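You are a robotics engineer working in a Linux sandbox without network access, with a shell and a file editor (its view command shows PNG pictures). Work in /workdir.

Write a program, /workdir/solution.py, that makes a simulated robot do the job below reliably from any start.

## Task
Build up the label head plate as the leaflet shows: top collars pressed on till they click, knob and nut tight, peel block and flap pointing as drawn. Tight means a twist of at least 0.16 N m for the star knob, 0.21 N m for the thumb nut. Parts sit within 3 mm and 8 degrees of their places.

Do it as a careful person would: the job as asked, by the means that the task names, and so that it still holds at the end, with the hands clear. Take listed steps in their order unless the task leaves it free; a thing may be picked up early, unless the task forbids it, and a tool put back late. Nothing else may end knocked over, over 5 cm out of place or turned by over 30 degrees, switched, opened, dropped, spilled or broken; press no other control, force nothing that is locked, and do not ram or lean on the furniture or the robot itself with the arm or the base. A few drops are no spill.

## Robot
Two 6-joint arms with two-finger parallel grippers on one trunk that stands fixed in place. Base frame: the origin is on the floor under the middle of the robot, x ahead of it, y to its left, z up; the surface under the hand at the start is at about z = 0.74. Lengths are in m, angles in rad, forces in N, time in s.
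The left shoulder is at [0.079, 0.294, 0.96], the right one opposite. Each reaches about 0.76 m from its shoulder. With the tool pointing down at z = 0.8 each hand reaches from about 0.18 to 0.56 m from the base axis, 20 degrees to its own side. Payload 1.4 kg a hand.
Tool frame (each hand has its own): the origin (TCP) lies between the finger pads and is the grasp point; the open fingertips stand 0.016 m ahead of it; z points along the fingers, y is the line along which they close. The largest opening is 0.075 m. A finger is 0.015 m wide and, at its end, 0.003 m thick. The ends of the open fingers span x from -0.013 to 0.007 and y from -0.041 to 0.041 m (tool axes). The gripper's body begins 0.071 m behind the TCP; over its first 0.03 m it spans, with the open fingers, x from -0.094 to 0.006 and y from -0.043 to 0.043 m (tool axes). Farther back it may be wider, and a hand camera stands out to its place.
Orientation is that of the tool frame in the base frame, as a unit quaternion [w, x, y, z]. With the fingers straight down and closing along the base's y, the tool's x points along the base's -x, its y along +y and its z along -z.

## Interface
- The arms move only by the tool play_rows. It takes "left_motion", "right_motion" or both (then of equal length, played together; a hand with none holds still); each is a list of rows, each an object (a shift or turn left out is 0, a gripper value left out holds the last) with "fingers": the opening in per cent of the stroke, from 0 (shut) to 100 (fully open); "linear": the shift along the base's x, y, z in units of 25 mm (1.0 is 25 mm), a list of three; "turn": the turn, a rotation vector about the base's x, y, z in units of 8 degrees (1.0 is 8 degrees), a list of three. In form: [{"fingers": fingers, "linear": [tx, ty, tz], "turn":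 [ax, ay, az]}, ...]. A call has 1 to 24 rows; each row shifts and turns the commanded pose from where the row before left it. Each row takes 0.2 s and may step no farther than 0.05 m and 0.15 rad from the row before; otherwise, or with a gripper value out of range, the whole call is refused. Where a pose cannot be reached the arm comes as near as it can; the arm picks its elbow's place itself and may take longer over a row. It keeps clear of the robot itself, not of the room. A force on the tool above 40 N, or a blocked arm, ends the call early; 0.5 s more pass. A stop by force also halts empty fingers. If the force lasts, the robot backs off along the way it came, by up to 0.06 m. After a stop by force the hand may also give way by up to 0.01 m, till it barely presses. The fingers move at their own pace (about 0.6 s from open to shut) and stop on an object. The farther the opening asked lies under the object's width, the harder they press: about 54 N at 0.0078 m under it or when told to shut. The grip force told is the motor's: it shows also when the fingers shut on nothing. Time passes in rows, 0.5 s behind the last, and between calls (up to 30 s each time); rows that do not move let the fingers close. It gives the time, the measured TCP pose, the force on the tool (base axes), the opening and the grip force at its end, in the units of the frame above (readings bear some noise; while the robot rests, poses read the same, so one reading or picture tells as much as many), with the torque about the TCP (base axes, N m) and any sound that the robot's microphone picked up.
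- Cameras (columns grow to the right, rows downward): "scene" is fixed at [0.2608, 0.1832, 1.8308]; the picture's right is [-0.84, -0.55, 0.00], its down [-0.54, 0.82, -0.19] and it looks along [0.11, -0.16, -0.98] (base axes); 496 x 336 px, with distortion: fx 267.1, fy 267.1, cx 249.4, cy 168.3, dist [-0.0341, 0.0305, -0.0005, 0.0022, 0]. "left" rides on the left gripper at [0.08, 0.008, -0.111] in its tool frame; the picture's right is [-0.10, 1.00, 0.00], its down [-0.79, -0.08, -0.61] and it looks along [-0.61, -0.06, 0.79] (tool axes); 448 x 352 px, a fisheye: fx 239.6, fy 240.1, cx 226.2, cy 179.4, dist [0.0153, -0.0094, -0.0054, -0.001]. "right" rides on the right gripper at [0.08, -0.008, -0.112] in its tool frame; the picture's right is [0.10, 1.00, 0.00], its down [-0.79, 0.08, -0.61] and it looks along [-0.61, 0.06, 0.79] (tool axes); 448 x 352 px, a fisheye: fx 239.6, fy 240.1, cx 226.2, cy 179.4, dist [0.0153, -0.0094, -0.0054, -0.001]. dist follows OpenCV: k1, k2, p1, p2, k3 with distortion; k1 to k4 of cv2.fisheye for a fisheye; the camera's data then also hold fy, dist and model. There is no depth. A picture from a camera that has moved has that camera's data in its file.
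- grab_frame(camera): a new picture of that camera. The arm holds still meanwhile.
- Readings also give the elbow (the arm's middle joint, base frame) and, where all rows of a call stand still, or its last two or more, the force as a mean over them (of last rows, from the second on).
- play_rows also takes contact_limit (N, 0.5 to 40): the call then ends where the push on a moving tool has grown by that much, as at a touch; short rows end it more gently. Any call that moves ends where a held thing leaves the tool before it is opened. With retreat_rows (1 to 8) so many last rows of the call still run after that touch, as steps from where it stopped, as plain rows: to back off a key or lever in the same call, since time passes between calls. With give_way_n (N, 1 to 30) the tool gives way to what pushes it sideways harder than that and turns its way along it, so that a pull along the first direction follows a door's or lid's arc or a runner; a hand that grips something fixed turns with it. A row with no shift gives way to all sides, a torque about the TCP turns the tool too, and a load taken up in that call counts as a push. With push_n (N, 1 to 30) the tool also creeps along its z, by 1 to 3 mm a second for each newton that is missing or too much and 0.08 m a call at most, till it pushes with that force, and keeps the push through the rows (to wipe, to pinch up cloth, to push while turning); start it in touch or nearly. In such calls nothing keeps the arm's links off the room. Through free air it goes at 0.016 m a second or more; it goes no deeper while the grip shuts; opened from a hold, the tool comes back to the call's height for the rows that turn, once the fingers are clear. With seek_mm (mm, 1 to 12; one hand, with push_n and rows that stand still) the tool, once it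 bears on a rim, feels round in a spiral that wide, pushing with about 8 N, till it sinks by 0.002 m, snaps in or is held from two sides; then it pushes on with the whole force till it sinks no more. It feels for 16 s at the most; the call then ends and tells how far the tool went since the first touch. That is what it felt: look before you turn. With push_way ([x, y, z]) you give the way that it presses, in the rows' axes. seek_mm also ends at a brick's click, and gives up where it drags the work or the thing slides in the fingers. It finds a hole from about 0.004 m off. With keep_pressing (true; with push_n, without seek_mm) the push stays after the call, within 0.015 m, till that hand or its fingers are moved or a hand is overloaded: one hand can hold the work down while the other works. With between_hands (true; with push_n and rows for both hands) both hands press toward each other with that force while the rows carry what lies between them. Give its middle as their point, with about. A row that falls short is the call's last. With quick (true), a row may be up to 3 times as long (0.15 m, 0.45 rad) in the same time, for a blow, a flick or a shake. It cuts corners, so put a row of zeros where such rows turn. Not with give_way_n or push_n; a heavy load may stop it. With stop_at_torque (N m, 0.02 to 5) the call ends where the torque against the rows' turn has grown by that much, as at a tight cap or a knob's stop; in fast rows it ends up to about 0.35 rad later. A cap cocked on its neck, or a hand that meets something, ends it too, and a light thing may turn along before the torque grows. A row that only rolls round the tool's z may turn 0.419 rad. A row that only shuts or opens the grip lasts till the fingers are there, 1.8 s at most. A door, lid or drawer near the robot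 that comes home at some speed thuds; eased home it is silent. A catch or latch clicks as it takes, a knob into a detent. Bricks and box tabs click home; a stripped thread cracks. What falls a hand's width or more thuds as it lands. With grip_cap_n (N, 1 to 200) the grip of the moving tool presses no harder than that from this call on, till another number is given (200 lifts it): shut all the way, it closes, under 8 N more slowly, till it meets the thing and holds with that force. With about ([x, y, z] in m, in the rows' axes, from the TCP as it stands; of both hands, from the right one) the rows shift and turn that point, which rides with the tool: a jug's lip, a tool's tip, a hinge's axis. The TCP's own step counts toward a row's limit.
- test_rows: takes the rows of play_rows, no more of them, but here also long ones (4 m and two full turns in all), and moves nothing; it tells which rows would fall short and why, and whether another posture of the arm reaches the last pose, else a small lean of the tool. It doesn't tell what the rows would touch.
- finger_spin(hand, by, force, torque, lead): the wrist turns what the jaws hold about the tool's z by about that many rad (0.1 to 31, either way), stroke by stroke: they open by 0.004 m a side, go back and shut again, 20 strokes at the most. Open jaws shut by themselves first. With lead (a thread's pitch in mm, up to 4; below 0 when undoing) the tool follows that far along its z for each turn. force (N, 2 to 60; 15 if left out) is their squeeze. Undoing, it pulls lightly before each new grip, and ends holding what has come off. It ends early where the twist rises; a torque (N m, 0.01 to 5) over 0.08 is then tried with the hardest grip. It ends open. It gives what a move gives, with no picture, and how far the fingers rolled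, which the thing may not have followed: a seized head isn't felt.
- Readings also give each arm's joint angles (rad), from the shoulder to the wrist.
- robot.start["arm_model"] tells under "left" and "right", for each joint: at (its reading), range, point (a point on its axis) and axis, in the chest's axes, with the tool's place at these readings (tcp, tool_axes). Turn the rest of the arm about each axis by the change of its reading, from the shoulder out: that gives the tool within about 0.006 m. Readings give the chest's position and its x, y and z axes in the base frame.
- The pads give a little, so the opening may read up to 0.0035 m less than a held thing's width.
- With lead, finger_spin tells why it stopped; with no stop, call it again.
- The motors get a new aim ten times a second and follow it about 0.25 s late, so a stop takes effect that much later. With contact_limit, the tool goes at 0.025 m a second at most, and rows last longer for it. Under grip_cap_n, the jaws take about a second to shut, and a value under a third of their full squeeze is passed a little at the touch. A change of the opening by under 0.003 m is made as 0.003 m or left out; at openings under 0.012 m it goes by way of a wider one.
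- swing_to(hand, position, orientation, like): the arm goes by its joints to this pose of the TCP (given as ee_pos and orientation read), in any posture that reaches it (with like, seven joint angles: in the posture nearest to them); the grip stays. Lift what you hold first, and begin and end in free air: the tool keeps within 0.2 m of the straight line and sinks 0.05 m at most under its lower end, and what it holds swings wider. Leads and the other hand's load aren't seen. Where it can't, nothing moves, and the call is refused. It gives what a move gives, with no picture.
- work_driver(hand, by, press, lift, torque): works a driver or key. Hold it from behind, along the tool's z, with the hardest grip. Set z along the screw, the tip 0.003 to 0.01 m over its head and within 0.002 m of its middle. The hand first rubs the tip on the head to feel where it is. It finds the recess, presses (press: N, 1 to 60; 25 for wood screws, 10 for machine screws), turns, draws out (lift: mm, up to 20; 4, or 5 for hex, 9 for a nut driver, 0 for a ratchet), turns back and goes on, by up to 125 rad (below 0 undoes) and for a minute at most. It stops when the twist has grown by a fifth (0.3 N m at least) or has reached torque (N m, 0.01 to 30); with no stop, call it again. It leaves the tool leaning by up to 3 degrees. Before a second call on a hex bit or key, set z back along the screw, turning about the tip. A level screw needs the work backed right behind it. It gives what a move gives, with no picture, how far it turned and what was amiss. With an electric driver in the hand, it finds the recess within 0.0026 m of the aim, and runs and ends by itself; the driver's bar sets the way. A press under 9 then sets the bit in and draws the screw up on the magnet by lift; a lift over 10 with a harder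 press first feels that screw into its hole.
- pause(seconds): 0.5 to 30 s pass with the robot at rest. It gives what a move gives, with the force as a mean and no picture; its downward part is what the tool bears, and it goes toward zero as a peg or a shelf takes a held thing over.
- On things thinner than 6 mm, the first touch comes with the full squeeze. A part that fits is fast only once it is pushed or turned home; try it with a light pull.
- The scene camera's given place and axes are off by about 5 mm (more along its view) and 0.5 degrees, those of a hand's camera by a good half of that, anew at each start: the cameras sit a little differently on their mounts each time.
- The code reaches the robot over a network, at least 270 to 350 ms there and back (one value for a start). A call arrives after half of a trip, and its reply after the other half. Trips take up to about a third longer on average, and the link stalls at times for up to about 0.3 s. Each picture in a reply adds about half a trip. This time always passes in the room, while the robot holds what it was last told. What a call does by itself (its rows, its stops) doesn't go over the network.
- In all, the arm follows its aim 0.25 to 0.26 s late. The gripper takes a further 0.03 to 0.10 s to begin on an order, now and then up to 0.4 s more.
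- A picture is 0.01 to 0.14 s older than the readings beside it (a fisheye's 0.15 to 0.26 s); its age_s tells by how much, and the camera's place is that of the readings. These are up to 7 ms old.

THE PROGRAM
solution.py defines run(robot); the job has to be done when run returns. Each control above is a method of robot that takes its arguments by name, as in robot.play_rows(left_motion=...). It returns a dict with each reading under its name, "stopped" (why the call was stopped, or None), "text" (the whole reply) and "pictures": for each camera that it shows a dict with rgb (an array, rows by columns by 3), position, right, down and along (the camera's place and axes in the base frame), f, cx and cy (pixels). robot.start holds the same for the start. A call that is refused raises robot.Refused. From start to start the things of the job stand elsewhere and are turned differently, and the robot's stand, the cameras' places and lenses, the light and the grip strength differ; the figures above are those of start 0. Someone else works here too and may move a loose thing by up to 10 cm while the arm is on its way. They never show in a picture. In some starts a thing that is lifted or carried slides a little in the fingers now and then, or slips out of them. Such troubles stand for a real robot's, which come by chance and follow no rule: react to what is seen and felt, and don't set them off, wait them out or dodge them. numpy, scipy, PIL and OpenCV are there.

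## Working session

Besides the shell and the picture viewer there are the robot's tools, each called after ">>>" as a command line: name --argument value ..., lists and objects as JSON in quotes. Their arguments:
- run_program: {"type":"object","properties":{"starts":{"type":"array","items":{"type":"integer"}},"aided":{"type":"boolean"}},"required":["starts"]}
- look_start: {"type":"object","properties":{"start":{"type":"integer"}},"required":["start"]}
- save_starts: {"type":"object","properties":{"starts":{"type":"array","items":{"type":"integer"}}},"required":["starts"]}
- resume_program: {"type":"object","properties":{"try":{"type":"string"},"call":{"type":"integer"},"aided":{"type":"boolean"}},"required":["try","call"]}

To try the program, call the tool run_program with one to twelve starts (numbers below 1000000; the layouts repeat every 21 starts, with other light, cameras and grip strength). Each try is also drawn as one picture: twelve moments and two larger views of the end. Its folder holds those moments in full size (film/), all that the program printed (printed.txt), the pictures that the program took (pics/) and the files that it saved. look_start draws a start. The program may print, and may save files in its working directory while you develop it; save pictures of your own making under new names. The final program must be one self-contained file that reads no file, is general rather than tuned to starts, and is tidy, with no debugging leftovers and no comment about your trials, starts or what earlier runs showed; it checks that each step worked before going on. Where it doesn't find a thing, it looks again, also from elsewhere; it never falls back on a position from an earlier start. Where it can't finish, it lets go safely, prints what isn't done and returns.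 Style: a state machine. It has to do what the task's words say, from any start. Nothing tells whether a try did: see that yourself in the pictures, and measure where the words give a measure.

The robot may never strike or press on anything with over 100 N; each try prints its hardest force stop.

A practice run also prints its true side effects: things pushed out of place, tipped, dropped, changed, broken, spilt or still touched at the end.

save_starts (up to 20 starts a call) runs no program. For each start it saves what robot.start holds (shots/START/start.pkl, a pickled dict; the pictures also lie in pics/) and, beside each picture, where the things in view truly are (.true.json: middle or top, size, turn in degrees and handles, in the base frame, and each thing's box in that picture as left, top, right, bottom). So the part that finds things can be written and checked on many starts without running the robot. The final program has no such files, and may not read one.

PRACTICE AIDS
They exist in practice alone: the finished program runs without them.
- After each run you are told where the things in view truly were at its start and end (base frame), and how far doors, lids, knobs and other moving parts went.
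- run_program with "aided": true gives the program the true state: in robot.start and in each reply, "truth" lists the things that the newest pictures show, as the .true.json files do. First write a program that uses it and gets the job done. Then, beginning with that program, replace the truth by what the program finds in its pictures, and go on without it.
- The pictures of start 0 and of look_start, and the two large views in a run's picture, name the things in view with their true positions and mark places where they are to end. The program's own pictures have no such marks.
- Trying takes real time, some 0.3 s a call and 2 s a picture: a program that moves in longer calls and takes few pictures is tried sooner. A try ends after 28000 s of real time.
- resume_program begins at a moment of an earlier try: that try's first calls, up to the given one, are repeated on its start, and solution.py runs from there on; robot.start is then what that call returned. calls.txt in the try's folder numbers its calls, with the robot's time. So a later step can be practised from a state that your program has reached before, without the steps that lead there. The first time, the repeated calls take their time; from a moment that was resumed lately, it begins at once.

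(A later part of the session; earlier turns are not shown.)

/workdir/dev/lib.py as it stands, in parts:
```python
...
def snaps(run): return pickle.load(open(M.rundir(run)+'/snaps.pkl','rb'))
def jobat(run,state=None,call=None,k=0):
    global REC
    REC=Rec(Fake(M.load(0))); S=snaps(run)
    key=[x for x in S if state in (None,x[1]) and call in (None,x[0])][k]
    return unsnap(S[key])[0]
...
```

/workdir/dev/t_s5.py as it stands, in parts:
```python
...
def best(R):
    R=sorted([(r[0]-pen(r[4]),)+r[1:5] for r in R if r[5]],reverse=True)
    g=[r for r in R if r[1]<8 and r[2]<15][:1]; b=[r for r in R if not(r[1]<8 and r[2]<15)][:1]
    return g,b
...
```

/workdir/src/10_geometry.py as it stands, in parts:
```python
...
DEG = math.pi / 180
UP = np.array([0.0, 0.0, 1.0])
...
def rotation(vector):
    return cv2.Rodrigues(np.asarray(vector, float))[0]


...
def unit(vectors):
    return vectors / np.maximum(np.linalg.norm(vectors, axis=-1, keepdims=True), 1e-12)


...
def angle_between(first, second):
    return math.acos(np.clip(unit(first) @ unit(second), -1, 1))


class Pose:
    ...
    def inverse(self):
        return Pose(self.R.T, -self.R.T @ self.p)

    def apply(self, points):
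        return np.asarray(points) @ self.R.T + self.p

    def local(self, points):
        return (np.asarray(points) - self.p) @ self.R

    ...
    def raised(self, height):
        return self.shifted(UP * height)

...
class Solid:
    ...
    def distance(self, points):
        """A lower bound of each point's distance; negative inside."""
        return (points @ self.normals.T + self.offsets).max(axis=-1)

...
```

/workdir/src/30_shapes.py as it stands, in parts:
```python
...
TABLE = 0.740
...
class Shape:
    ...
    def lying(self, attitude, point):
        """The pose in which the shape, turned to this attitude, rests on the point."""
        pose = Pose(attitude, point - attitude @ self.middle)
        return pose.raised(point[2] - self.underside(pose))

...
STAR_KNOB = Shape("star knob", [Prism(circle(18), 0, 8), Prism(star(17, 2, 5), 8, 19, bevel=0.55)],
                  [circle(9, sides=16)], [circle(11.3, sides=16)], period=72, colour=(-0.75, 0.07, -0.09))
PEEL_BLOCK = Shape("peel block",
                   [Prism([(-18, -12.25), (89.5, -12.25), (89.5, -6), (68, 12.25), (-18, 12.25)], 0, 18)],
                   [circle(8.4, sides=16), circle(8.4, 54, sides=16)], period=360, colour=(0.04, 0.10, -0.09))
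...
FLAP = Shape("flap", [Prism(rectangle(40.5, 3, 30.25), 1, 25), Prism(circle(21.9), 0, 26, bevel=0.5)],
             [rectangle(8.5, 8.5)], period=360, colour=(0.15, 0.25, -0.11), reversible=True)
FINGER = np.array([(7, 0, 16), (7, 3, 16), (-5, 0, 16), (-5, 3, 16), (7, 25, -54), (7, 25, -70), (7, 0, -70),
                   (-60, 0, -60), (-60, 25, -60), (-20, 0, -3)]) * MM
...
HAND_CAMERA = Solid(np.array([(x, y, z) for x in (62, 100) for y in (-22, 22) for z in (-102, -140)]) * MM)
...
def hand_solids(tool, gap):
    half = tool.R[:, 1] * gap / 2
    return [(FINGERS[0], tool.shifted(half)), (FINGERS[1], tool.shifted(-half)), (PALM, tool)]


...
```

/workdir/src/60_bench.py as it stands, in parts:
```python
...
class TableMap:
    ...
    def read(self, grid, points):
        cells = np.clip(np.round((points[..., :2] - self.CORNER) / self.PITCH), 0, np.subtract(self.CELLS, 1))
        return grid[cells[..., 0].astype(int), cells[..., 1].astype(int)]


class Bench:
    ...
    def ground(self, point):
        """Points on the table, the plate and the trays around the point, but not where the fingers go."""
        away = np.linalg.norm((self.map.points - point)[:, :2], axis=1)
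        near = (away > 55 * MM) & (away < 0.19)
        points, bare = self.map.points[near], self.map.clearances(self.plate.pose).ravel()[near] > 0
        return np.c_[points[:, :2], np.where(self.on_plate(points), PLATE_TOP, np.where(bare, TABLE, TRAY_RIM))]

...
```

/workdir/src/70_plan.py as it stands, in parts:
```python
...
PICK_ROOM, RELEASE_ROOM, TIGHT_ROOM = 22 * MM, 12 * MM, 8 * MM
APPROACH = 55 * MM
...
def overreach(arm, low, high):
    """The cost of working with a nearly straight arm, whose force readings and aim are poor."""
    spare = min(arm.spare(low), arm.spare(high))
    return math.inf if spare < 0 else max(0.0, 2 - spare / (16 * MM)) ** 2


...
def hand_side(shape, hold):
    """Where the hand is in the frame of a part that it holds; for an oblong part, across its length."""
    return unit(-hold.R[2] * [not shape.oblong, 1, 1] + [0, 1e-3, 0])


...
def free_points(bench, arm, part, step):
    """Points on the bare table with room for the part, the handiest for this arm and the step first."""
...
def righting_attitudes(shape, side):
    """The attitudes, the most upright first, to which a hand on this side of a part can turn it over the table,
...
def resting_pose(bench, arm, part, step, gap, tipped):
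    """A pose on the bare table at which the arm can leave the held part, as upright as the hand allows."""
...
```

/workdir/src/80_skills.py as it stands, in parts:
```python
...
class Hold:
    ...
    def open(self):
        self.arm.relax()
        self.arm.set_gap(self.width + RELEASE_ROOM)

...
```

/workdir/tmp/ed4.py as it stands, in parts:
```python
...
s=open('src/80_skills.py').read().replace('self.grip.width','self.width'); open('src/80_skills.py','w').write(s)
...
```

>>> run_program --starts '[2,5,10,9]' --aided true

```text
start 2: the program ran to its end; ended at 2519 s after 998 calls; force stops 0; side effects: none; picture: runs/037_start2/film.png
truly, at the start (base frame, m): label head plate middle [0.424, -0.135, 0.774], turned -139.0 degrees; flat collar middle [0.456, 0.263, 0.75], turned -107.0 degrees; guide roller middle [0.522, 0.243, 0.757], turned -107.0 degrees; flat collar middle [0.438, 0.199, 0.75], turned -107.0 degrees; guide roller middle [0.503, 0.18, 0.757], turned -107.0 degrees; flat collar middle [0.419, 0.136, 0.75], turned -107.0 degrees; guide roller middle [0.484, 0.117, 0.757], turned -107.0 degrees; drive roller middle [0.453, -0.375, 0.761], turned -114.0 degrees; clamp disc middle [0.427, -0.436, 0.748], turned -114.0 degrees; peel block middle [0.501, -0.435, 0.753], turned -114.0 degrees; wipe-down flap middle [0.565, -0.453, 0.757], turned -114.0 degrees; clip-on collar middle [0.587, 0.224, 0.753], turned -17.0 degrees; clip-on collar middle [0.568, 0.161, 0.753], turned -17.0 degrees; clip-on collar middle [0.549, 0.097, 0.753], turned -17.0 degrees; star knob middle [0.402, -0.492, 0.753], turned -24.0 degrees; thumb nut middle [0.521, -0.549, 0.752], turned -24.0 degrees
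truly, at the end (base frame, m): label head plate middle [0.356, -0.111, 0.774], turned -94.0 degrees; flat collar middle [0.45, 0.166, 0.75], turned -137.0 degrees; guide roller middle [0.521, 0.242, 0.757], turned -107.0 degrees; flat collar middle [0.457, 0.261, 0.75], turned -108.0 degrees; guide roller middle [0.502, 0.179, 0.757], turned -107.0 degrees; flat collar middle [0.418, 0.135, 0.75], turned -107.0 degrees; guide roller middle [0.485, 0.114, 0.757], turned -101.0 degrees; drive roller middle [0.455, -0.376, 0.761], turned -31.0 degrees; clamp disc middle [0.429, -0.437, 0.748], turned 176.0 degrees; peel block middle [0.299, 0.128, 0.749], turned -61.0 degrees; wipe-down flap middle [0.294, -0.57, 0.747], turned 149.0 degrees; clip-on collar middle [0.586, 0.223, 0.753], turned -17.0 degrees; clip-on collar middle [0.427, 0.349, 0.749], turned -11.0 degrees; clip-on collar middle [0.55, 0.098, 0.753], turned -16.0 degrees; star knob middle [0.402, -0.495, 0.753], turned -168.0 degrees; thumb nut middle [0.473, -0.271, 0.748], turned 129.0 degrees
calls 999 pics 495 t 2519.2 real 2041

start 5: the program ran to its end; ended at 3208 s after 1224 calls; force stops 0; side effects: none; picture: runs/037_start5/film.png
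truly, at the start (base frame, m): label head plate middle [0.52, -0.035, 0.774], turned -82.0 degrees; flat collar middle [0.472, 0.381, 0.75], turned -118.0 degrees; guide roller middle [0.532, 0.349, 0.757], turned -118.0 degrees; flat collar middle [0.441, 0.322, 0.75], turned -118.0 degrees; guide roller middle [0.501, 0.291, 0.757], turned -118.0 degrees; flat collar middle [0.41, 0.264, 0.75], turned -118.0 degrees; guide roller middle [0.47, 0.232, 0.757], turned -118.0 degrees; drive roller middle [0.437, -0.291, 0.761], turned -83.0 degrees; clamp disc middle [0.444, -0.357, 0.748], turned -83.0 degrees; peel block middle [0.509, -0.319, 0.753], turned -83.0 degrees; wipe-down flap middle [0.573, -0.302, 0.757], turned -83.0 degrees; clip-on collar middle [0.592, 0.317, 0.753], turned -28.0 degrees; clip-on collar middle [0.561, 0.259, 0.753], turned -28.0 degrees; clip-on collar middle [0.53, 0.2, 0.753], turned -28.0 degrees; star knob middle [0.452, -0.419, 0.753], turned 7.0 degrees; thumb nut middle [0.583, -0.407, 0.752], turned 7.0 degrees
truly, at the end (base frame, m): label head plate middle [0.351, 0.038, 0.774], turned -93.0 degrees; flat collar middle [0.472, 0.383, 0.75], turned 176.0 degrees; guide roller middle [0.531, 0.348, 0.757], turned -118.0 degrees; flat collar middle [0.44, 0.324, 0.75], turned -118.0 degrees; guide roller middle [0.471, 0.23, 0.757], turned -121.0 degrees; flat collar middle [0.41, 0.262, 0.75], turned -118.0 degrees; guide roller middle [0.437, 0.291, 0.755], turned 113.0 degrees; drive roller middle [0.437, -0.291, 0.761], turned -176.0 degrees; clamp disc middle [0.432, -0.23, 0.757], turned 73.0 degrees; peel block middle [0.472, -0.143, 0.749], turned -75.0 degrees; wipe-down flap middle [0.367, -0.498, 0.747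], turned -180.0 degrees; clip-on collar middle [0.592, 0.316, 0.753], turned -28.0 degrees; clip-on collar middle [0.561, 0.258, 0.753], turned -27.0 degrees; clip-on collar middle [0.393, 0.402, 0.749], turned -28.0 degrees; star knob middle [0.452, -0.425, 0.753], turned -65.0 degrees; thumb nut middle [0.394, -0.171, 0.748], turned -20.0 degrees
calls 1225 pics 619 t 3207.8 real 2708

start 10: the program ran to its end; ended at 3987 s after 1510 calls; force stops 0; side effects: none; picture: runs/037_start10/film.png
truly, at the start (base frame, m): label head plate middle [0.334, -0.187, 0.774], turned -15.0 degrees; flat collar middle [0.408, 0.176, 0.75], turned -76.0 degrees; guide roller middle [0.474, 0.193, 0.757], turned -76.0 degrees; flat collar middle [0.424, 0.112, 0.75], turned -76.0 degrees; guide roller middle [0.49, 0.129, 0.757], turned -76.0 degrees; flat collar middle [0.441, 0.048, 0.75], turned -76.0 degrees; guide roller middle [0.507, 0.065, 0.757], turned -76.0 degrees; drive roller middle [0.356, -0.431, 0.761], turned -101.0 degrees; clamp disc middle [0.343, -0.496, 0.748], turned -101.0 degrees; peel block middle [0.416, -0.479, 0.753], turned -101.0 degrees; wipe-down flap middle [0.482, -0.483, 0.757], turned -101.0 degrees; clip-on collar middle [0.54, 0.21, 0.753], turned 14.0 degrees; clip-on collar middle [0.556, 0.146, 0.753], turned 14.0 degrees; clip-on collar middle [0.573, 0.082, 0.753], turned 14.0 degrees; star knob middle [0.331, -0.556, 0.753], turned -11.0 degrees; thumb nut middle [0.46, -0.586, 0.752], turned -11.0 degrees
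truly, at the end (base frame, m): label head plate middle [0.35, -0.073, 0.774], turned -58.0 degrees; flat collar middle [0.411, 0.175, 0.75], turned -95.0 degrees; guide roller middle [0.476, 0.192, 0.757], turned -25.0 degrees; flat collar middle [0.434, 0.111, 0.75], turned -80.0 degrees; guide roller middle [0.491, 0.13, 0.757], turned -76.0 degrees; flat collar middle [0.441, 0.05, 0.75], turned -76.0 degrees; guide roller middle [0.507, 0.066, 0.757], turned -76.0 degrees; drive roller middle [0.354, -0.435, 0.761], turned -99.0 degrees; clamp disc middle [0.344, -0.497, 0.748], turned 163.0 degrees; peel block middle [0.414, -0.479, 0.753], turned -101.0 degrees; wipe-down flap middle [0.423, -0.327, 0.747], turned -149.0 degrees; clip-on collar middle [0.299, 0.126, 0.749], turned -36.0 degrees; clip-on collar middle [0.557, 0.147, 0.753], turned 14.0 degrees; clip-on collar middle [0.573, 0.083, 0.753], turned 14.0 degrees; star knob middle [0.458, -0.391, 0.758], turned 169.0 degrees; thumb nut middle [0.423, -0.249, 0.748], turned 111.0 degrees
calls 1511 pics 784 t 3986.7 real 3410

start 9: the program ran to its end; ended at 2766 s after 1075 calls; force stops 0; side effects: none; picture: runs/037_start9/film.png
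truly, at the start (base frame, m): label head plate middle [0.573, 0.031, 0.774], turned -11.0 degrees; flat collar middle [0.502, 0.375, 0.75], turned -101.0 degrees; guide roller middle [0.568, 0.361, 0.757], turned -101.0 degrees; flat collar middle [0.489, 0.31, 0.75], turned -101.0 degrees; guide roller middle [0.555, 0.296, 0.757], turned -101.0 degrees; flat collar middle [0.475, 0.245, 0.75], turned -101.0 degrees; guide roller middle [0.542, 0.232, 0.757], turned -101.0 degrees; drive roller middle [0.44, -0.281, 0.761], turned -57.0 degrees; clamp disc middle [0.476, -0.337, 0.748], turned -57.0 degrees; peel block middle [0.517, -0.275, 0.753], turned -57.0 degrees; wipe-down flap middle [0.568, -0.231, 0.757], turned -57.0 degrees; clip-on collar middle [0.635, 0.348, 0.753], turned -11.0 degrees; clip-on collar middle [0.622, 0.283, 0.753], turned -11.0 degrees; clip-on collar middle [0.609, 0.218, 0.753], turned -11.0 degrees; star knob middle [0.509, -0.389, 0.753], turned 33.0 degrees; thumb nut middle [0.623, -0.321, 0.752], turned 33.0 degrees
truly, at the end (base frame, m): label head plate middle [0.353, 0.025, 0.774], turned -79.0 degrees; flat collar middle [0.515, 0.388, 0.75], turned -102.0 degrees; guide roller middle [0.582, 0.374, 0.757], turned -102.0 degrees; flat collar middle [0.501, 0.32, 0.75], turned -88.0 degrees; guide roller middle [0.569, 0.31, 0.757], turned -100.0 degrees; flat collar middle [0.491, 0.265, 0.75], turned -108.0 degrees; guide roller middle [0.456, 0.168, 0.753], turned 80.0 degrees; drive roller middle [0.441, -0.286, 0.761], turned -65.0 degrees; clamp disc middle [0.478, -0.343, 0.748], turned -31.0 degrees; peel block middle [0.385, 0.488, 0.749], turned 30.0 degrees; wipe-down flap middle [0.382, -0.481, 0.753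], turned -120.0 degrees; clip-on collar middle [0.649, 0.36, 0.753], turned -12.0 degrees; clip-on collar middle [0.634, 0.295, 0.753], turned -12.0 degrees; clip-on collar middle [0.436, 0.395, 0.749], turned -127.0 degrees; star knob middle [0.514, -0.393, 0.753], turned 106.0 degrees; thumb nut middle [0.406, -0.156, 0.748], turned 39.0 degrees
calls 1076 pics 524 t 2766.0 real 2345
```

```bash
cd /workdir; for s in 2 5 10 9; do echo == $s; grep -h "DROP\|RESULT" runs/037_start$s/trace.txt | cut -c1-150; done
```

```text
== 2
 184  441 DROP guide roller from [418.5  10.1 863.6] to [443.   8. 768.] tilt 0 on plate True
 217  519 RESULT guide roller True 1 time 78 setdowns 0 searches 1
 239  562 DROP clip-on collar from [502.1  93.8 866.3] to [524.  79. 757.] tilt 12 on plate False
 316  770 RESULT clip-on collar True 1 time 208 setdowns 1 searches 2
 338  821 DROP star knob from [ 396.4 -290.4  864.2] to [ 409. -336.  751.] tilt 15 on plate False
 405 1009 RESULT star knob True 1 time 188 setdowns 1 searches 2
 428 1057 DROP thumb nut from [ 340.1 -214.1  863.9] to [ 328. -232.  763.] tilt 0 on plate True
 462 1144 RESULT thumb nut True 1 time 88 setdowns 0 searches 1
 485 1189 DROP flap from [ 520.3 -398.9  865.6] to [ 596. -393.  754.] tilt 90 on plate False
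 675 1678 RESULT flap False None time 489 setdowns 5 searches 6
 695 1716 DROP peel block from [ 326.6 -131.3  859. ] to [ 354. -185.  767.] tilt 90 on plate True
 773 1975 RESULT peel block True 2 time 259 setdowns 1 searches 2
 797 2033 DROP drive roller from [ 399.9 -225.6  861.8] to [ 420. -207.  777.] tilt 90 on plate True
 874 2218 RESULT drive roller True 179 time 185 setdowns 1 searches 2
 895 2271 DROP flat collar from [443.9 193.5 864. ] to [438. 199. 750.] tilt 0 on plate False
 928 2353 RESULT flat collar True 1 time 82 setdowns 0 searches 1
 954 2409 DROP clamp disc from [ 420.9 -376.2  863.4] to [ 424. -409.  748.] tilt 0 on plate False
 990 2497 RESULT clamp disc True 1 time 88 setdowns 0 searches 1
== 5
 185  447 DROP guide roller from [431.1 175.9 863. ] to [438. 291. 755.] tilt 90 on plate False
 267  671 RESULT guide roller True 1 time 223 setdowns 0 searches 1
 290  713 DROP clip-on collar from [433.8 159.6 866.5] to [452. 171. 759.] tilt 42 on plate False
 361  896 RESULT clip-on collar True 1 time 183 setdowns 1 searches 2
 384  945 DROP star knob from [ 446.6 -354.9  862.9] to [ 469. -358.  754.] tilt 6 on plate False
 417 1032 RESULT star knob True 7 time 86 setdowns 0 searches 1
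 441 1078 DROP thumb nut from [ 494.1 -275.4  862.4] to [ 487. -253.  753.] tilt 5 on plate False
 477 1170 RESULT thumb nut True 6 time 92 setdowns 0 searches 1
 502 1218 DROP flap from [ 528.7 -252.9  863.4] to [ 545. -275.  751.] tilt 90 on plate False
 688 1693 RESULT flap False None time 475 setdowns 5 searches 6
 708 1729 DROP peel block from [ 443.8 -212.8  853.9] to [ 480. -146.  749.] tilt 180 on plate False
 903 2362 RESULT peel block False None time 633 setdowns 4 searches 6
 920 2394 DROP drive roller from [ 430.7 -242.6  860.3] to [ 369. -252.  757.] tilt 180 on plate False
 950 2472 RESULT drive roller True 179 time 79 setdowns 0 searches 1
 973 2522 DROP flat collar from [447.9 269.5 863.7] to [508. 258. 762.] tilt 90 on plate False
1046 2702 RESULT flat collar True 179 time 180 setdowns 1 searches 2
1069 2753 DROP clamp disc from [ 407.2 -113.8  863.9] to [ 432. -230.  757.] tilt 90 on plate False
1222 3194 RESULT clamp disc False None time 442 setdowns 0 searches 5
== 10
 178  400 DROP guide roller from [398.7 118.4 863.6] to [393. 113. 760.] tilt 60 on plate False
 247  563 RESULT guide roller True 1 time 163 setdowns 1 searches 2
 269  604 DROP clip-on collar from [368.3  80.3 863.7] to [311.  62. 769.] tilt 118 on plate True
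 347  807 RESULT clip-on collar True 0 time 203 setdowns 1 searches 2
 371  858 DROP star knob from [ 379.8 -358.5  862.3] to [ 458. -383.  749.] tilt 180 on plate False
 812 2270 RESULT star knob False None time 1412 setdowns 3 searches 6
 830 2317 DROP thumb nut from [ 398.8 -375.7  857.4] to [ 412. -383.  750.] tilt 20 on plate False
 901 2492 RESULT thumb nut True 1 time 175 setdowns 1 searches 2
 926 2541 DROP flap from [ 410.1 -281.   862. ] to [ 372. -247.  756.] tilt 90 on plate False
1124 3018 RESULT flap False None time 477 setdowns 5 searches 6
1143 3054 DROP peel block from [ 358.8 -298.9  858.9] to [ 344. -313.  752.] tilt 90 on plate False
1302 3506 RESULT peel block True 2 time 452 setdowns 3 searches 4
1327 3554 DROP drive roller from [ 372.1 -372.8  861.5] to [ 397. -364.  759.] tilt 7 on plate False
1361 3636 RESULT drive roller True 7 time 83 setdowns 0 searches 1
1387 3689 DROP flat collar from [382.4 131.8 861.8] to [426. 146. 750.] tilt 0 on plate False
1422 3768 RESULT flat collar True 1 time 78 setdowns 0 searches 1
1472 3886 DROP clamp disc from [ 379.3 -359.3  861.6] to [ 329. -341.  744.] tilt 180 on plate False
1504 3968 RESULT clamp disc True 179 time 82 setdowns 0 searches 1
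== 9
 241  547 DROP guide roller from [502.1 229.8 864.1] to [509. 238. 755.] tilt 90 on plate False
 313  725 RESULT guide roller True 1 time 178 setdowns 1 searches 2
 335  774 DROP clip-on collar from [457.4 183.8 864.6] to [551. 338. 758.] tilt 118 on plate False
 452 1106 RESULT clip-on collar True 1 time 332 setdowns 1 searches 2
 472 1155 DROP star knob from [ 486.8 -326.2  864.7] to [ 511. -347.  753.] tilt 0 on plate False
 507 1243 RESULT star knob True 1 time 88 setdowns 0 searches 1
 527 1286 DROP thumb nut from [ 395.1 -105.8  863.2] to [ 385. -173.  748.] tilt 180 on plate False
 643 1583 RESULT thumb nut True 1 time 297 setdowns 2 searches 3
 668 1634 DROP flap from [ 445.6 -157.   863.4] to [ 423. -239.  758.] tilt 64 on plate False
 740 1820 RESULT flap True 1 time 186 setdowns 1 searches 2
 767 1883 DROP peel block from [ 398.8 -134.4  850.7] to [ 436. -133.  760.] tilt 74 on plate False
 865 2241 RESULT peel block True 3 time 359 setdowns 1 searches 2
 886 2294 DROP drive roller from [ 416.4 -159.   862.7] to [ 462. -140.  757.] tilt 0 on plate False
 920 2374 RESULT drive roller True 1 time 80 setdowns 0 searches 1
 944 2427 DROP flat collar from [453.9 275.5 864. ] to [455. 260. 756.] tilt 22 on plate False
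1009 2600 RESULT flat collar True 1 time 173 setdowns 1 searches 2
1032 2653 DROP clamp disc from [ 431.9 -169.2  864.2] to [ 491. -140.  744.] tilt 0 on plate False
1067 2742 RESULT clamp disc True 1 time 90 setdowns 0 searches 1
```

```bash
cd /workdir && sh dev/tr.sh 37_2 485 610 "see r plate [TFN] [^|]*$" 210 | head -70; cat dev/tr.sh
```

```text
 485 1189 DROP flap from [ 520.3 -398.9 865.6] to [ 596. -393. 754.] tilt 90 on plate False
 485 1189 LOST flap 1 
 486 1192 SEARCH flap 1 
 495 1213 strays 3 0.79[ 601.3 -395.9 752.8] l92 0.79[ 601.3 -395.9 752.6] l92
 505 1243 strays 6 0.79[ 601. -395.7 753.7] l91 0.79[ 601.1 -395.7 753.7] l91
 505 1243 cpu 14
 505 1243 CHOOSE flap 1 
 505 1243 PICK flap 1 right tilt42 swing58 [ 585.7 -413.7 754.2]
 509 1260 see r plate T n57(70) q0.98 s0.8 err[ 1.6 -2.5 -0.2] yaw-0.1 lean0/0 | flap T n127 q0.80 s0.9 c0.6/n127 q0.80 s0.8 c0.6 err[ 7.5 -14.8 14.1] yaw-0.3 lean90/90
 512 1264 see r plate F n10(61) q0.00 s0.0 err[ 1.6 -2.5 -0.2] yaw-0.1 lean0/0 | flap T n124 q0.85 s1.2 c0.5 err[ 7.4 -15.1 14.7] yaw-0.2 lean90/90
 515 1268 see r plate F n0(41) q0.00 s0.0 err[ 1.6 -2.4 -0.2] yaw-0.1 lean0/0 | flap T n115 q0.80 s1.0 c1.3/n112 q0.63 s1.6 c1.2 err[ 7.3 -15.3 15.1] yaw-0.2 lean90/90
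 516 1270 close True gap30.7 [0. 0. 9.6]
 516 1270 LIFT flap 1 
 519 1273 see r plate T n58(71) q0.88 s1.0 err[ 1.6 -2.4 -0.3] yaw-0.1 lean0/0 | flap F n72 q0.26 s2.8 c1.2/n72 q0.34 s2.4 c1.2 err[ -0.9 -10.3 15.2] yaw-7.1 lean89/91
 519 1273 SET_DOWN flap 1 
 523 1286 see r plate N n0 q0.00 s0.0 err[ 1.6 -2.4 -0.3] yaw-0.1 lean0/0 | flap F n72 q0.32 s3.1 c1.6/n72 q0.43 s2.2 c1.6 err[-0.5 2.3 23.3] yaw-2.3 lean161/21
 526 1296 SEARCH flap 2 
 536 1317 strays 3 0.88[ 287.1 -632.2 745.9] l89 0.88[ 287.1 -632.2 746. ] l90
 545 1345 strays 6 0.86[ 287.2 -632.4 745.9] l89 0.86[ 287.2 -632.5 746. ] l89
 545 1345 cpu 15
 545 1345 CHOOSE flap 2 
 545 1345 PICK flap 2 right tilt0 swing-25 [ 296.2 -610.9 749.4]
 548 1359 see r plate N n0 q0.00 s0.0 err[ 1.7 -2.4 -0.3] yaw-0.1 lean0/0 | flap T n83 q0.99 s0.8 c0.9 err[16.5 -3.3 16.2] yaw-0.1 lean89/90
 551 1363 see r plate N n0 q0.00 s0.0 err[ 1.7 -2.4 -0.3] yaw-0.1 lean0/0 | flap T n85 q0.95 s1.3 c0.8 err[16.5 -3.1 16.5] yaw-0.1 lean89/90
 554 1366 see r plate N n0 q0.00 s0.0 err[ 1.7 -2.4 -0.3] yaw-0.1 lean0/0 | flap T n81 q0.95 s1.1 c0.7 err[16.4 -3. 16.7] yaw-0.1 lean89/90
 555 1369 close True gap25.4 [-0.7 -0. 8.6]
 555 1369 LIFT flap 2 
 558 1372 see r plate N n0 q0.00 s0.0 err[ 1.7 -2.4 -0.3] yaw-0.1 lean0/0 | flap T n48 q0.85 s1.2 c0.9 err[17.1 -1.9 17.6] yaw0.0 lean89/90
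 558 1372 SET_DOWN flap 2 
 562 1382 see r plate N n0 q0.00 s0.0 err[ 1.7 -2.4 -0.3] yaw-0.1 lean0/0 | flap T n48 q0.94 s1.4 c1.3 err[ 11.3 -14.4 13.6] yaw-0.2 lean91/91
 565 1390 SEARCH flap 3 
 575 1413 strays 3 0.92[ 300.5 -576.2 745.9] l92 0.92[ 300.5 -576.2 746. ] l92
 584 1442 strays 6 0.87[ 300.3 -576.5 746.4] l91 0.86[ 300.2 -576.5 746.4] l91
 584 1442 cpu 17
 584 1442 CHOOSE flap 3 
 584 1442 PICK flap 3 right tilt0 swing76 [ 310.6 -555.6 750. ]
 588 1464 see r plate T n106(125) q0.99 s1.5 err[ 1.6 -2.5 -0.3] yaw-0.1 lean0/0 | flap T n74 q1.00 s1.1 c1.1 err[-1.4 7.8 16.4] yaw0.1 lean90/90
 591 1468 see r plate T n74(112) q0.99 s1.2 err[ 1.6 -2.6 -0.3] yaw-0.1 lean0/0 | flap T n74 q0.99 s4.1 c1.1/n74 q0.99 s0.9 c1.0 err[-0.1 8.8 16.7] yaw-0.2 lean90/90
 594 1471 see r plate T n47(79) q0.96 s0.4 err[ 1.6 -2.5 -0.3] yaw-0.1 lean0/0 | flap T n74 q0.97 s1.6 c1.0 err[-0.1 8.8 17.2] yaw-0.1 lean90/90
 595 1474 close True gap25.4 [-0.7 -0. 8.3]
 595 1474 LIFT flap 3 
 598 1477 see r plate T n98(124) q0.98 s0.6 err[ 1.6 -2.5 -0.3] yaw-0.1 lean0/0 | flap T n56 q0.95 s1.1 c1.2 err[-1.3 8.4 16.9] yaw0.6 lean90/89
 598 1477 SET_DOWN flap 3 
 602 1487 see r plate N n0 q0.00 s0.0 err[ 1.6 -2.5 -0.3] yaw-0.1 lean0/0 | flap T n56 q0.98 s1.1 c1.2 err[10.2 8.3 14.5] yaw0.3 lean90/90
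 605 1495 SEARCH flap 4 
# tr.sh RUN_START from to
awk -v a=$2 -v b=$3 '$1>=a&&$1<=b' runs/$(printf %03d ${1%_*})_start${1#*_}/trace.txt | sed 's/  */ /g' | grep -v "${4:-XXXX}" | cut -c1-${5:-170}
```

```bash
cd /workdir && cat > tmp/q.py <<'E'
exec(open('dev/lib.py').read())
for run in sys.argv[1:]:
  for key in snaps(run):
    if key[1]!='SET_DOWN': continue
    job=jobat(run,'SET_DOWN',key[0]); h=job.hold; sh=h.part.shape; hold=h.part.variable.value
    if sh not in (FLAP,PEEL_BLOCK,STAR_KNOB): continue
    side=hand_side(sh,hold); A=righting_attitudes(sh,side)
    t=time.time(); p=resting_pose(job.bench,h.arm,h.part,job.step,h.arm.gap,h.tipped)
    print(run,key[0],sh.name,'origin lean %.0f'%(job.grasp.origin.lean/DEG),'tilt %.0f'%(job.grasp.tilt/DEG),'hand in part',-hold.R[2],'side',side,'leans',[round(angle_between(a[:,2],UP)/DEG) for a in A],'->',p and (round(p.lean/DEG),p.p*1e3), p and 'tool z %s'%(p@hold.inverse()).R[:,2],'%.0fs'%(time.time()-t))
E
python tmp/q.py 37_2 37_5 37_10
```

```text
37_2 367 star knob origin lean 15 tilt 0 hand in part [-0.14  0.23  0.96] side [-0.14  0.23  0.96] leans [0, 3, 6, 9, 12, 15, 18, 21, 24, 27, 30, 39, 42, 45, 48, 51, 54, 57, 60, 63, 66, 69, 72] -> (0, array([ 476.3, -275. ,  740. ])) tool z [-0.14  0.23 -0.96] 0s
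37_2 405 star knob origin lean 0 tilt 0 hand in part [-0.01 -0.    1.  ] side [-0.01 -0.    1.  ] leans [0, 3, 6, 9, 12, 15, 18, 21, 24, 27, 30, 33, 36, 39, 42, 45, 48, 51, 54, 57, 60, 63, 66] -> (0, array([ 473.88, -275.65,  740.  ])) tool z [ 0.  0. -1.] 0s
37_2 519 flap origin lean 89 tilt 42 hand in part [-0.61 -0.72 -0.34] side [ 0.   -0.9  -0.43] leans [180, 177, 174, 171, 168, 165, 162, 159, 156, 153, 150, 147, 90, 87, 84, 81, 78, 75, 72, 69, 66, 63, 60, 57, 54, 51] -> (162, array([ 295.98, -605.26,  768.13])) tool z [-0.58 -0.61 -0.54] 1s
37_2 558 flap origin lean 89 tilt 0 hand in part [-0.19  0.98  0.01] side [0.   1.   0.01] leans [24, 27, 30, 33, 90, 93, 96, 99, 102, 105, 108, 111, 114, 117, 120, 123, 126, 129, 132, 135] -> (90, array([ 323.6 , -576.39,  751.02])) tool z [-0.16 -0.1  -0.98] 1s
37_2 598 flap origin lean 89 tilt 0 hand in part [-0.2  -0.98  0.01] side [ 0.   -1.    0.01] leans [24, 27, 30, 33, 90, 93, 96, 99, 102, 105, 108, 111, 114, 117, 120, 123, 126, 129, 132, 135] -> (90, array([ 323.6 , -573.61,  751.02])) tool z [-0.17  0.11 -0.98] 1s
37_2 635 flap origin lean 89 tilt 0 hand in part [-0.2  -0.98  0.01] side [ 0.   -1.    0.01] leans [24, 27, 30, 33, 90, 93, 96, 99, 102, 105, 108, 111, 114, 117, 120, 123, 126, 129, 132, 135] -> (90, array([ 323.6 , -573.61,  751.02])) tool z [-0.17  0.11 -0.98] 1s
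37_2 669 flap origin lean 89 tilt 0 hand in part [-0.2   0.98 -0.01] side [ 0.    1.   -0.01] leans [156, 153, 150, 147, 90, 87, 84, 81, 78, 75, 72, 69, 66, 63, 60, 57, 54, 51, 48, 45] -> (90, array([ 310.6 , -596.13,  751.02])) tool z [-0.17  0.1  -0.98] 1s
37_2 734 peel block origin lean 88 tilt 24 hand in part [-0.41 -0.91  0.02] side [ 0.   -1.    0.02] leans [24, 27, 30, 33, 36, 39, 42, 45, 48, 51, 90, 93, 96, 99, 102, 105, 108, 111, 114, 117] -> (36, array([271.68, 177.54, 748.92])) tool z [-0.01  0.84 -0.55] 0s
37_2 773 peel block origin lean 0 tilt 8 hand in part [-0.14  0.    0.99] side [0. 0. 1.] leans [0, 3, 6, 9, 12, 15, 18, 21, 24, 27, 30, 33, 36, 39, 42, 45] -> (0, array([282.12, 155.96, 740.  ])) tool z [ 0.07 -0.12 -0.99] 0s
37_5 417 star knob origin lean 0 tilt 0 hand in part [-0. -0.  1.] side [-0. -0.  1.] leans [0, 3, 6, 9, 12, 15, 18, 21, 24, 27, 30, 33, 36, 39, 42, 45, 48, 51, 54, 57, 60, 63, 66] -> (0, array([ 400. , -176.3,  740. ])) tool z [-0.  0. -1.] 0s
37_5 535 flap origin lean 90 tilt 0 hand in part [-0.19  0.98  0.  ] side [0. 1. 0.] leans [24, 27, 30, 33, 90, 93, 96, 99, 102, 105, 108, 111, 114, 117, 120, 123, 126, 129, 132, 135] -> (90, array([ 396.13, -489.4 ,  751.02])) tool z [-0.09 -0.17 -0.98] 1s
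37_5 574 flap origin lean 90 tilt 0 hand in part [-0.19 -0.98 -0.01] side [ 0.   -1.   -0.01] leans [156, 153, 150, 147, 90, 87, 84, 81, 78, 75, 72, 69, 66, 63, 60, 57, 54, 51, 48, 45] -> (90, array([ 373.61, -476.4 ,  751.02])) tool z [-0.09 -0.17 -0.98] 1s
37_5 613 flap origin lean 90 tilt 0 hand in part [-0.18  0.98 -0.  ] side [ 0.  1. -0.] leans [156, 153, 150, 147, 90, 87, 84, 81, 78, 75, 72, 69, 66, 63, 60, 57, 54, 51, 48, 45] -> (90, array([ 394.74, -513.  ,  751.02])) tool z [-0.18  0.   -0.98] 1s
37_5 649 flap origin lean 86 tilt 0 hand in part [-0.18  0.98  0.  ] side [0. 1. 0.] leans [24, 27, 30, 33, 90, 93, 96, 99, 102, 105, 108, 111, 114, 117, 120, 123, 126, 129, 132, 135] -> (90, array([ 394.74, -513.  ,  751.02])) tool z [-0.18 -0.   -0.98] 1s
37_5 683 flap origin lean 90 tilt 0 hand in part [-0.19 -0.98 -0.01] side [ 0.   -1.   -0.01] leans [156, 153, 150, 147, 90, 87, 84, 81, 78, 75, 72, 69, 66, 63, 60, 57, 54, 51, 48, 45] -> (90, array([ 394.74, -487.  ,  751.02])) tool z [-0.19 -0.01 -0.98] 1s
37_5 777 peel block origin lean 180 tilt 0 hand in part [-0.04  0.01 -1.  ] side [ 0.    0.01 -1.  ] leans [114, 117, 120, 123] -> None None 0s
37_5 817 peel block origin lean 180 tilt 0 hand in part [-0.04 -0.   -1.  ] side [ 0. -0. -1.] leans [114, 117] -> None None 0s
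37_5 858 peel block origin lean 180 tilt 0 hand in part [-0.03  0.01 -1.  ] side [ 0.    0.01 -1.  ] leans [114, 117, 120, 123] -> None None 0s
37_5 897 peel block origin lean 180 tilt 0 hand in part [-0.03  0.   -1.  ] side [ 0.  0. -1.] leans [114, 117, 120, 123] -> None None 0s
37_10 405 star knob origin lean 180 tilt 48 hand in part [ 0.1  -0.72 -0.69] side [ 0.1  -0.72 -0.69] leans [69, 72, 90, 93, 96, 99, 102, 105] -> (90, array([ 475.07, -259.59,  757.6 ])) tool z [-0.1   0.68 -0.73] 1s
37_10 544 star knob origin lean 90 tilt 48 hand in part [0.62 0.22 0.75] side [0.62 0.22 0.75] leans [0, 3, 6, 9, 12, 15, 18, 21, 24, 27, 30, 39, 42, 45, 48, 51, 54, 57, 60, 63, 66, 69, 72, 90, 93, 96, 99, 102, 105] -> (0, array([ 474.35, -351.12,  740.  ])) tool z [-0.12 -0.64 -0.75] 0s
37_10 585 star knob origin lean 180 tilt 48 hand in part [-0.26 -0.67 -0.69] side [-0.26 -0.67 -0.69] leans [69, 72, 90, 93, 96, 99, 102, 105] -> (90, array([ 474.75, -340.43,  758.97])) tool z [ 0.11 -0.68 -0.72] 1s
37_10 959 flap origin lean 90 tilt 24 hand in part [ 0.62 -0.79  0.  ] side [ 0. -1.  0.] leans [24, 27, 30, 33, 90, 93, 96, 99, 102, 105, 108, 111, 114, 117, 120, 123, 126, 129, 132, 135] -> (90, array([ 435.6 , -303.87,  751.02])) tool z [ 0.53  0.31 -0.79] 1s
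37_10 1001 flap origin lean 89 tilt 0 hand in part [-0.19 -0.98  0.  ] side [ 0. -1.  0.] leans [24, 27, 30, 33, 90, 93, 96, 99, 102, 105, 108, 111, 114, 117, 120, 123, 126, 129, 132, 135] -> (90, array([ 435.6 , -303.87,  751.02])) tool z [-0.17 -0.09 -0.98] 1s
37_10 1041 flap origin lean 90 tilt 0 hand in part [-0.19  0.98 -0.  ] side [ 0.  1. -0.] leans [156, 153, 150, 147, 90, 87, 84, 81, 78, 75, 72, 69, 66, 63, 60, 57, 54, 51, 48, 45] -> (90, array([ 448.6 , -326.39,  751.02])) tool z [-0.16 -0.09 -0.98] 1s
37_10 1078 flap origin lean 90 tilt 0 hand in part [-0.2  -0.98 -0.  ] side [ 0. -1. -0.] leans [156, 153, 150, 147, 90, 87, 84, 81, 78, 75, 72, 69, 66, 63, 60, 57, 54, 51, 48, 45] -> (90, array([ 435.6 , -303.87,  751.02])) tool z [-0.17 -0.1  -0.98] 1s
37_10 1118 flap origin lean 89 tilt 0 hand in part [-0.19 -0.98 -0.  ] side [ 0. -1. -0.] leans [156, 153, 150, 147, 90, 87, 84, 81, 78, 75, 72, 69, 66, 63, 60, 57, 54, 51, 48, 45] -> (90, array([ 435.6 , -303.87,  751.02])) tool z [-0.16 -0.1  -0.98] 1s
37_10 1176 peel block origin lean 92 tilt 0 hand in part [ 0.02 -1.   -0.02] side [ 0.   -1.   -0.02] leans [27, 30, 33, 36, 39, 42, 45, 48, 51, 90, 93, 96, 99, 102, 105, 108, 111, 114, 117] -> (33, array([ 528.51, -302.88,  746.67])) tool z [ 0.44 -0.73 -0.53] 0s
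37_10 1218 peel block origin lean 91 tilt 0 hand in part [-0.08 -1.    0.01] side [ 0.   -1.    0.01] leans [24, 27, 30, 33, 36, 39, 42, 45, 48, 51, 90, 93, 96, 99, 102, 105, 108, 111, 114, 117] -> (33, array([ 495.1 , -289.25,  747.07])) tool z [ 0.83 -0.08 -0.55] 0s
37_10 1261 peel block origin lean 94 tilt 0 hand in part [-0.01 -1.   -0.01] side [ 0.   -1.   -0.01] leans [27, 30, 33, 36, 39, 42, 45, 48, 51, 90, 93, 96, 99, 102, 105, 108, 111, 114, 117] -> (33, array([ 491.59, -236.37,  747.02])) tool z [ 0.43  0.73 -0.54] 0s
37_10 1302 peel block origin lean 0 tilt 0 hand in part [0. 0. 1.] side [0. 0. 1.] leans [0, 3, 6, 9, 12, 15, 18, 21, 24, 27, 30, 33, 36, 39, 42, 45] -> (0, array([ 464.25, -325.  ,  740.  ])) tool z [-0. -0. -1.] 0s
```

```bash
cd /workdir && cat > tmp/q.py <<'E'
exec(open('dev/lib.py').read())
for run,call,leans in (('37_5',777,(114,123,126)),('37_5',535,(24,33)),('37_10',1176,(27,30,33))):
    job=jobat(run,'SET_DOWN',call); h=job.hold; shape=h.part.shape; hold=h.part.variable.value; bench=job.bench; arm=h.arm; gap=arm.gap
    side=hand_side(shape,hold); axis=unit(np.cross(side,UP)); P=free_points(bench,arm,h.part,job.step); print(run,call,len(P),'points; hold',hold.apply(shape.middle)*1e3)
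    for lean in leans:
        att=rotation(axis*lean*DEG); n=collections.Counter(); best=[]
        for point in P:
            obstacles=np.r_[bench.obstacles(point), bench.ground(point)]
            for yaw in np.arange(0,360,30)*DEG:
                pose=shape.lying(rotation(UP*yaw)@att,point); tool=pose@hold.inverse()
                lift = max(0.0, TABLE - tool.apply(FINGER + [0, gap / 2, 0])[:, 2].min(), TABLE - tool.apply((FINGER + [0, gap / 2, 0]) * [1, -1, 1])[:, 2].min())
                tool=tool.raised(lift)
                r=overreach(arm,tool,tool.raised(APPROACH))<2
                rooms=[s.distance(p.local(obstacles)).min()*1e3 for s,p in hand_solids(tool,gap+RELEASE_ROOM)+[(HAND_CAMERA,tool)]]
                n[(r,min(rooms)>2)]+=1
                if r: best.append((min(rooms),np.round(rooms,1),lift*1e3,(tool.p[2]-TABLE)*1e3))
        print(lean,dict(n),max(best,key=lambda x:x[0]) if best else None)
E
python tmp/q.py; sh dev/tr.sh 37_10 1143 1302 "see r plate [TFN] [^|]*$" 210 | grep -v "see r" | head -70
```

```text
37_5 777 1 points; hold [9.55 0.07 9.23]
114 {(False, np.False_): 11, (True, np.False_): 1} (np.float64(-2.5707563996597846), array([33.3, -0.1, -2.6, 25. ]), np.float64(1.6376523107383134), np.float64(20.139807533475885))
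123 {(True, np.True_): 2, (False, np.True_): 6, (True, np.False_): 1, (False, np.False_): 3} (np.float64(3.3980527747329985), array([34.5,  5.4,  3.4, 11.1]), np.float64(1.1995673887801317), np.float64(21.242107177071865))
126 {(False, np.True_): 7, (True, np.True_): 2, (False, np.False_): 3} (np.float64(6.1377180732321985), array([33.1,  6.1,  7.4, 46.5]), np.float64(1.0464189226655485), np.float64(21.49428089928285))
37_5 535 30 points; hold [-19.14   0.01  12.53]
24 {(True, np.False_): 69, (False, np.False_): 291} (np.float64(0.2847881781020108), array([ 0.3, 26.3,  1.2, 15.4]), np.float64(1.6114837774540147), np.float64(21.42259242429101))
33 {(True, np.True_): 69, (False, np.True_): 236, (False, np.False_): 42, (True, np.False_): 13} (np.float64(5.664858405578287), array([ 5.7, 26.1, 12.3, 24.6]), np.float64(1.0335522588298396), np.float64(22.575763710300013))
37_10 1176 14 points; hold [ 9.42  0.01 10.71]
27 {(False, np.False_): 57, (False, np.True_): 65, (True, np.True_): 18, (True, np.False_): 28} (np.float64(2.133111585822303), array([ 2.1, 31.6,  4.1, 23.8]), 0.0, np.float64(18.40047809587353))
30 {(False, np.False_): 48, (False, np.True_): 76, (True, np.True_): 23, (True, np.False_): 21} (np.float64(4.424380956480393), array([ 4.4, 32.1,  8.1, 25.4]), 0.0, np.float64(19.24312936449102))
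33 {(False, np.False_): 31, (False, np.True_): 95, (True, np.True_): 27, (True, np.False_): 15} (np.float64(6.611882050289039), array([ 6.6, 32.6, 11.7, 28.9]), 0.0, np.float64(20.03303655309385))
1143 3054 DROP peel block from [ 358.8 -298.9 858.9] to [ 344. -313. 752.] tilt 90 on plate False
1143 3054 LOST peel block 1 
1144 3057 SEARCH peel block 1 
1155 3080 strays 3 0.84[ 345.8 -313.9 752.7] l86 0.81[ 348. -312.9 757.9] l95
1164 3119 strays 6 0.88[ 347.3 -314. 751.1] l92 0.87[ 347.3 -314. 751.1] l92
1164 3119 cpu 30
1164 3119 CHOOSE peel block 1 
1164 3119 PICK peel block 1 right tilt0 swing11 [ 381.3 -299.8 751. ]
1174 3148 close True gap17.7 [ 0.7 0. 10.2]
1174 3148 LIFT peel block 1 
1176 3151 SET_DOWN peel block 1 
1184 3169 SEARCH peel block 2 
1194 3190 strays 3 0.89[ 513.2 -345.9 752.4] l90 0.89[ 513.4 -345.5 752.4] l90
1204 3227 strays 6 0.79[ 513.9 -345.3 752.5] l91 0.79[ 513.9 -345.3 752.5] l91
1204 3227 cpu 28
1204 3227 CHOOSE peel block 2 
1204 3227 PICK peel block 2 right tilt0 swing36 [ 487.3 -370.9 753.3]
1215 3259 close True gap17.7 [0. 0. 8.4]
1215 3259 LIFT peel block 2 
1218 3261 SET_DOWN peel block 2 
1226 3284 SEARCH peel block 3 
1237 3306 strays 3 0.77[ 526.6 -314.9 751.8] l74 0.75[ 525.6 -315. 751. ] l79
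1246 3343 strays 6 0.90[ 524.1 -314.6 752.1] l94 0.90[ 524.1 -314.6 752.1] l94
1246 3343 cpu 30
1246 3343 CHOOSE peel block 3 
1246 3343 PICK peel block 3 right tilt0 swing88 [ 529.7 -351.1 752.7]
1258 3381 close True gap17.7 [ 0.2 -0. 7.4]
1258 3381 LIFT peel block 3 
1261 3384 SET_DOWN peel block 3 
1268 3404 SEARCH peel block 4 
1278 3426 strays 3 0.95[ 521.6 -251.8 748.1] l0 0.95[ 521.6 -251.7 747.5] l0
1288 3467 strays 6 0.99[ 521.7 -252.8 748.9] l0 0.99[ 521.7 -252.8 748.9] l0
1288 3467 cpu 37
1288 3467 CHOOSE peel block 4 
1288 3467 PICK peel block 4 right tilt0 swing-37 [ 491. -234.5 740. ]
1291 3491 stock flar flar flar guer guer guer clar clar clar drer clsc peck thut
1298 3503 close True gap23.8 [-0.3 0. 9.1]
1298 3503 LIFT peel block 4 
1302 3506 RESULT peel block True 2 time 452 setdowns 3 searches 4
1302 3506 SET_DOWN peel block 3 
```

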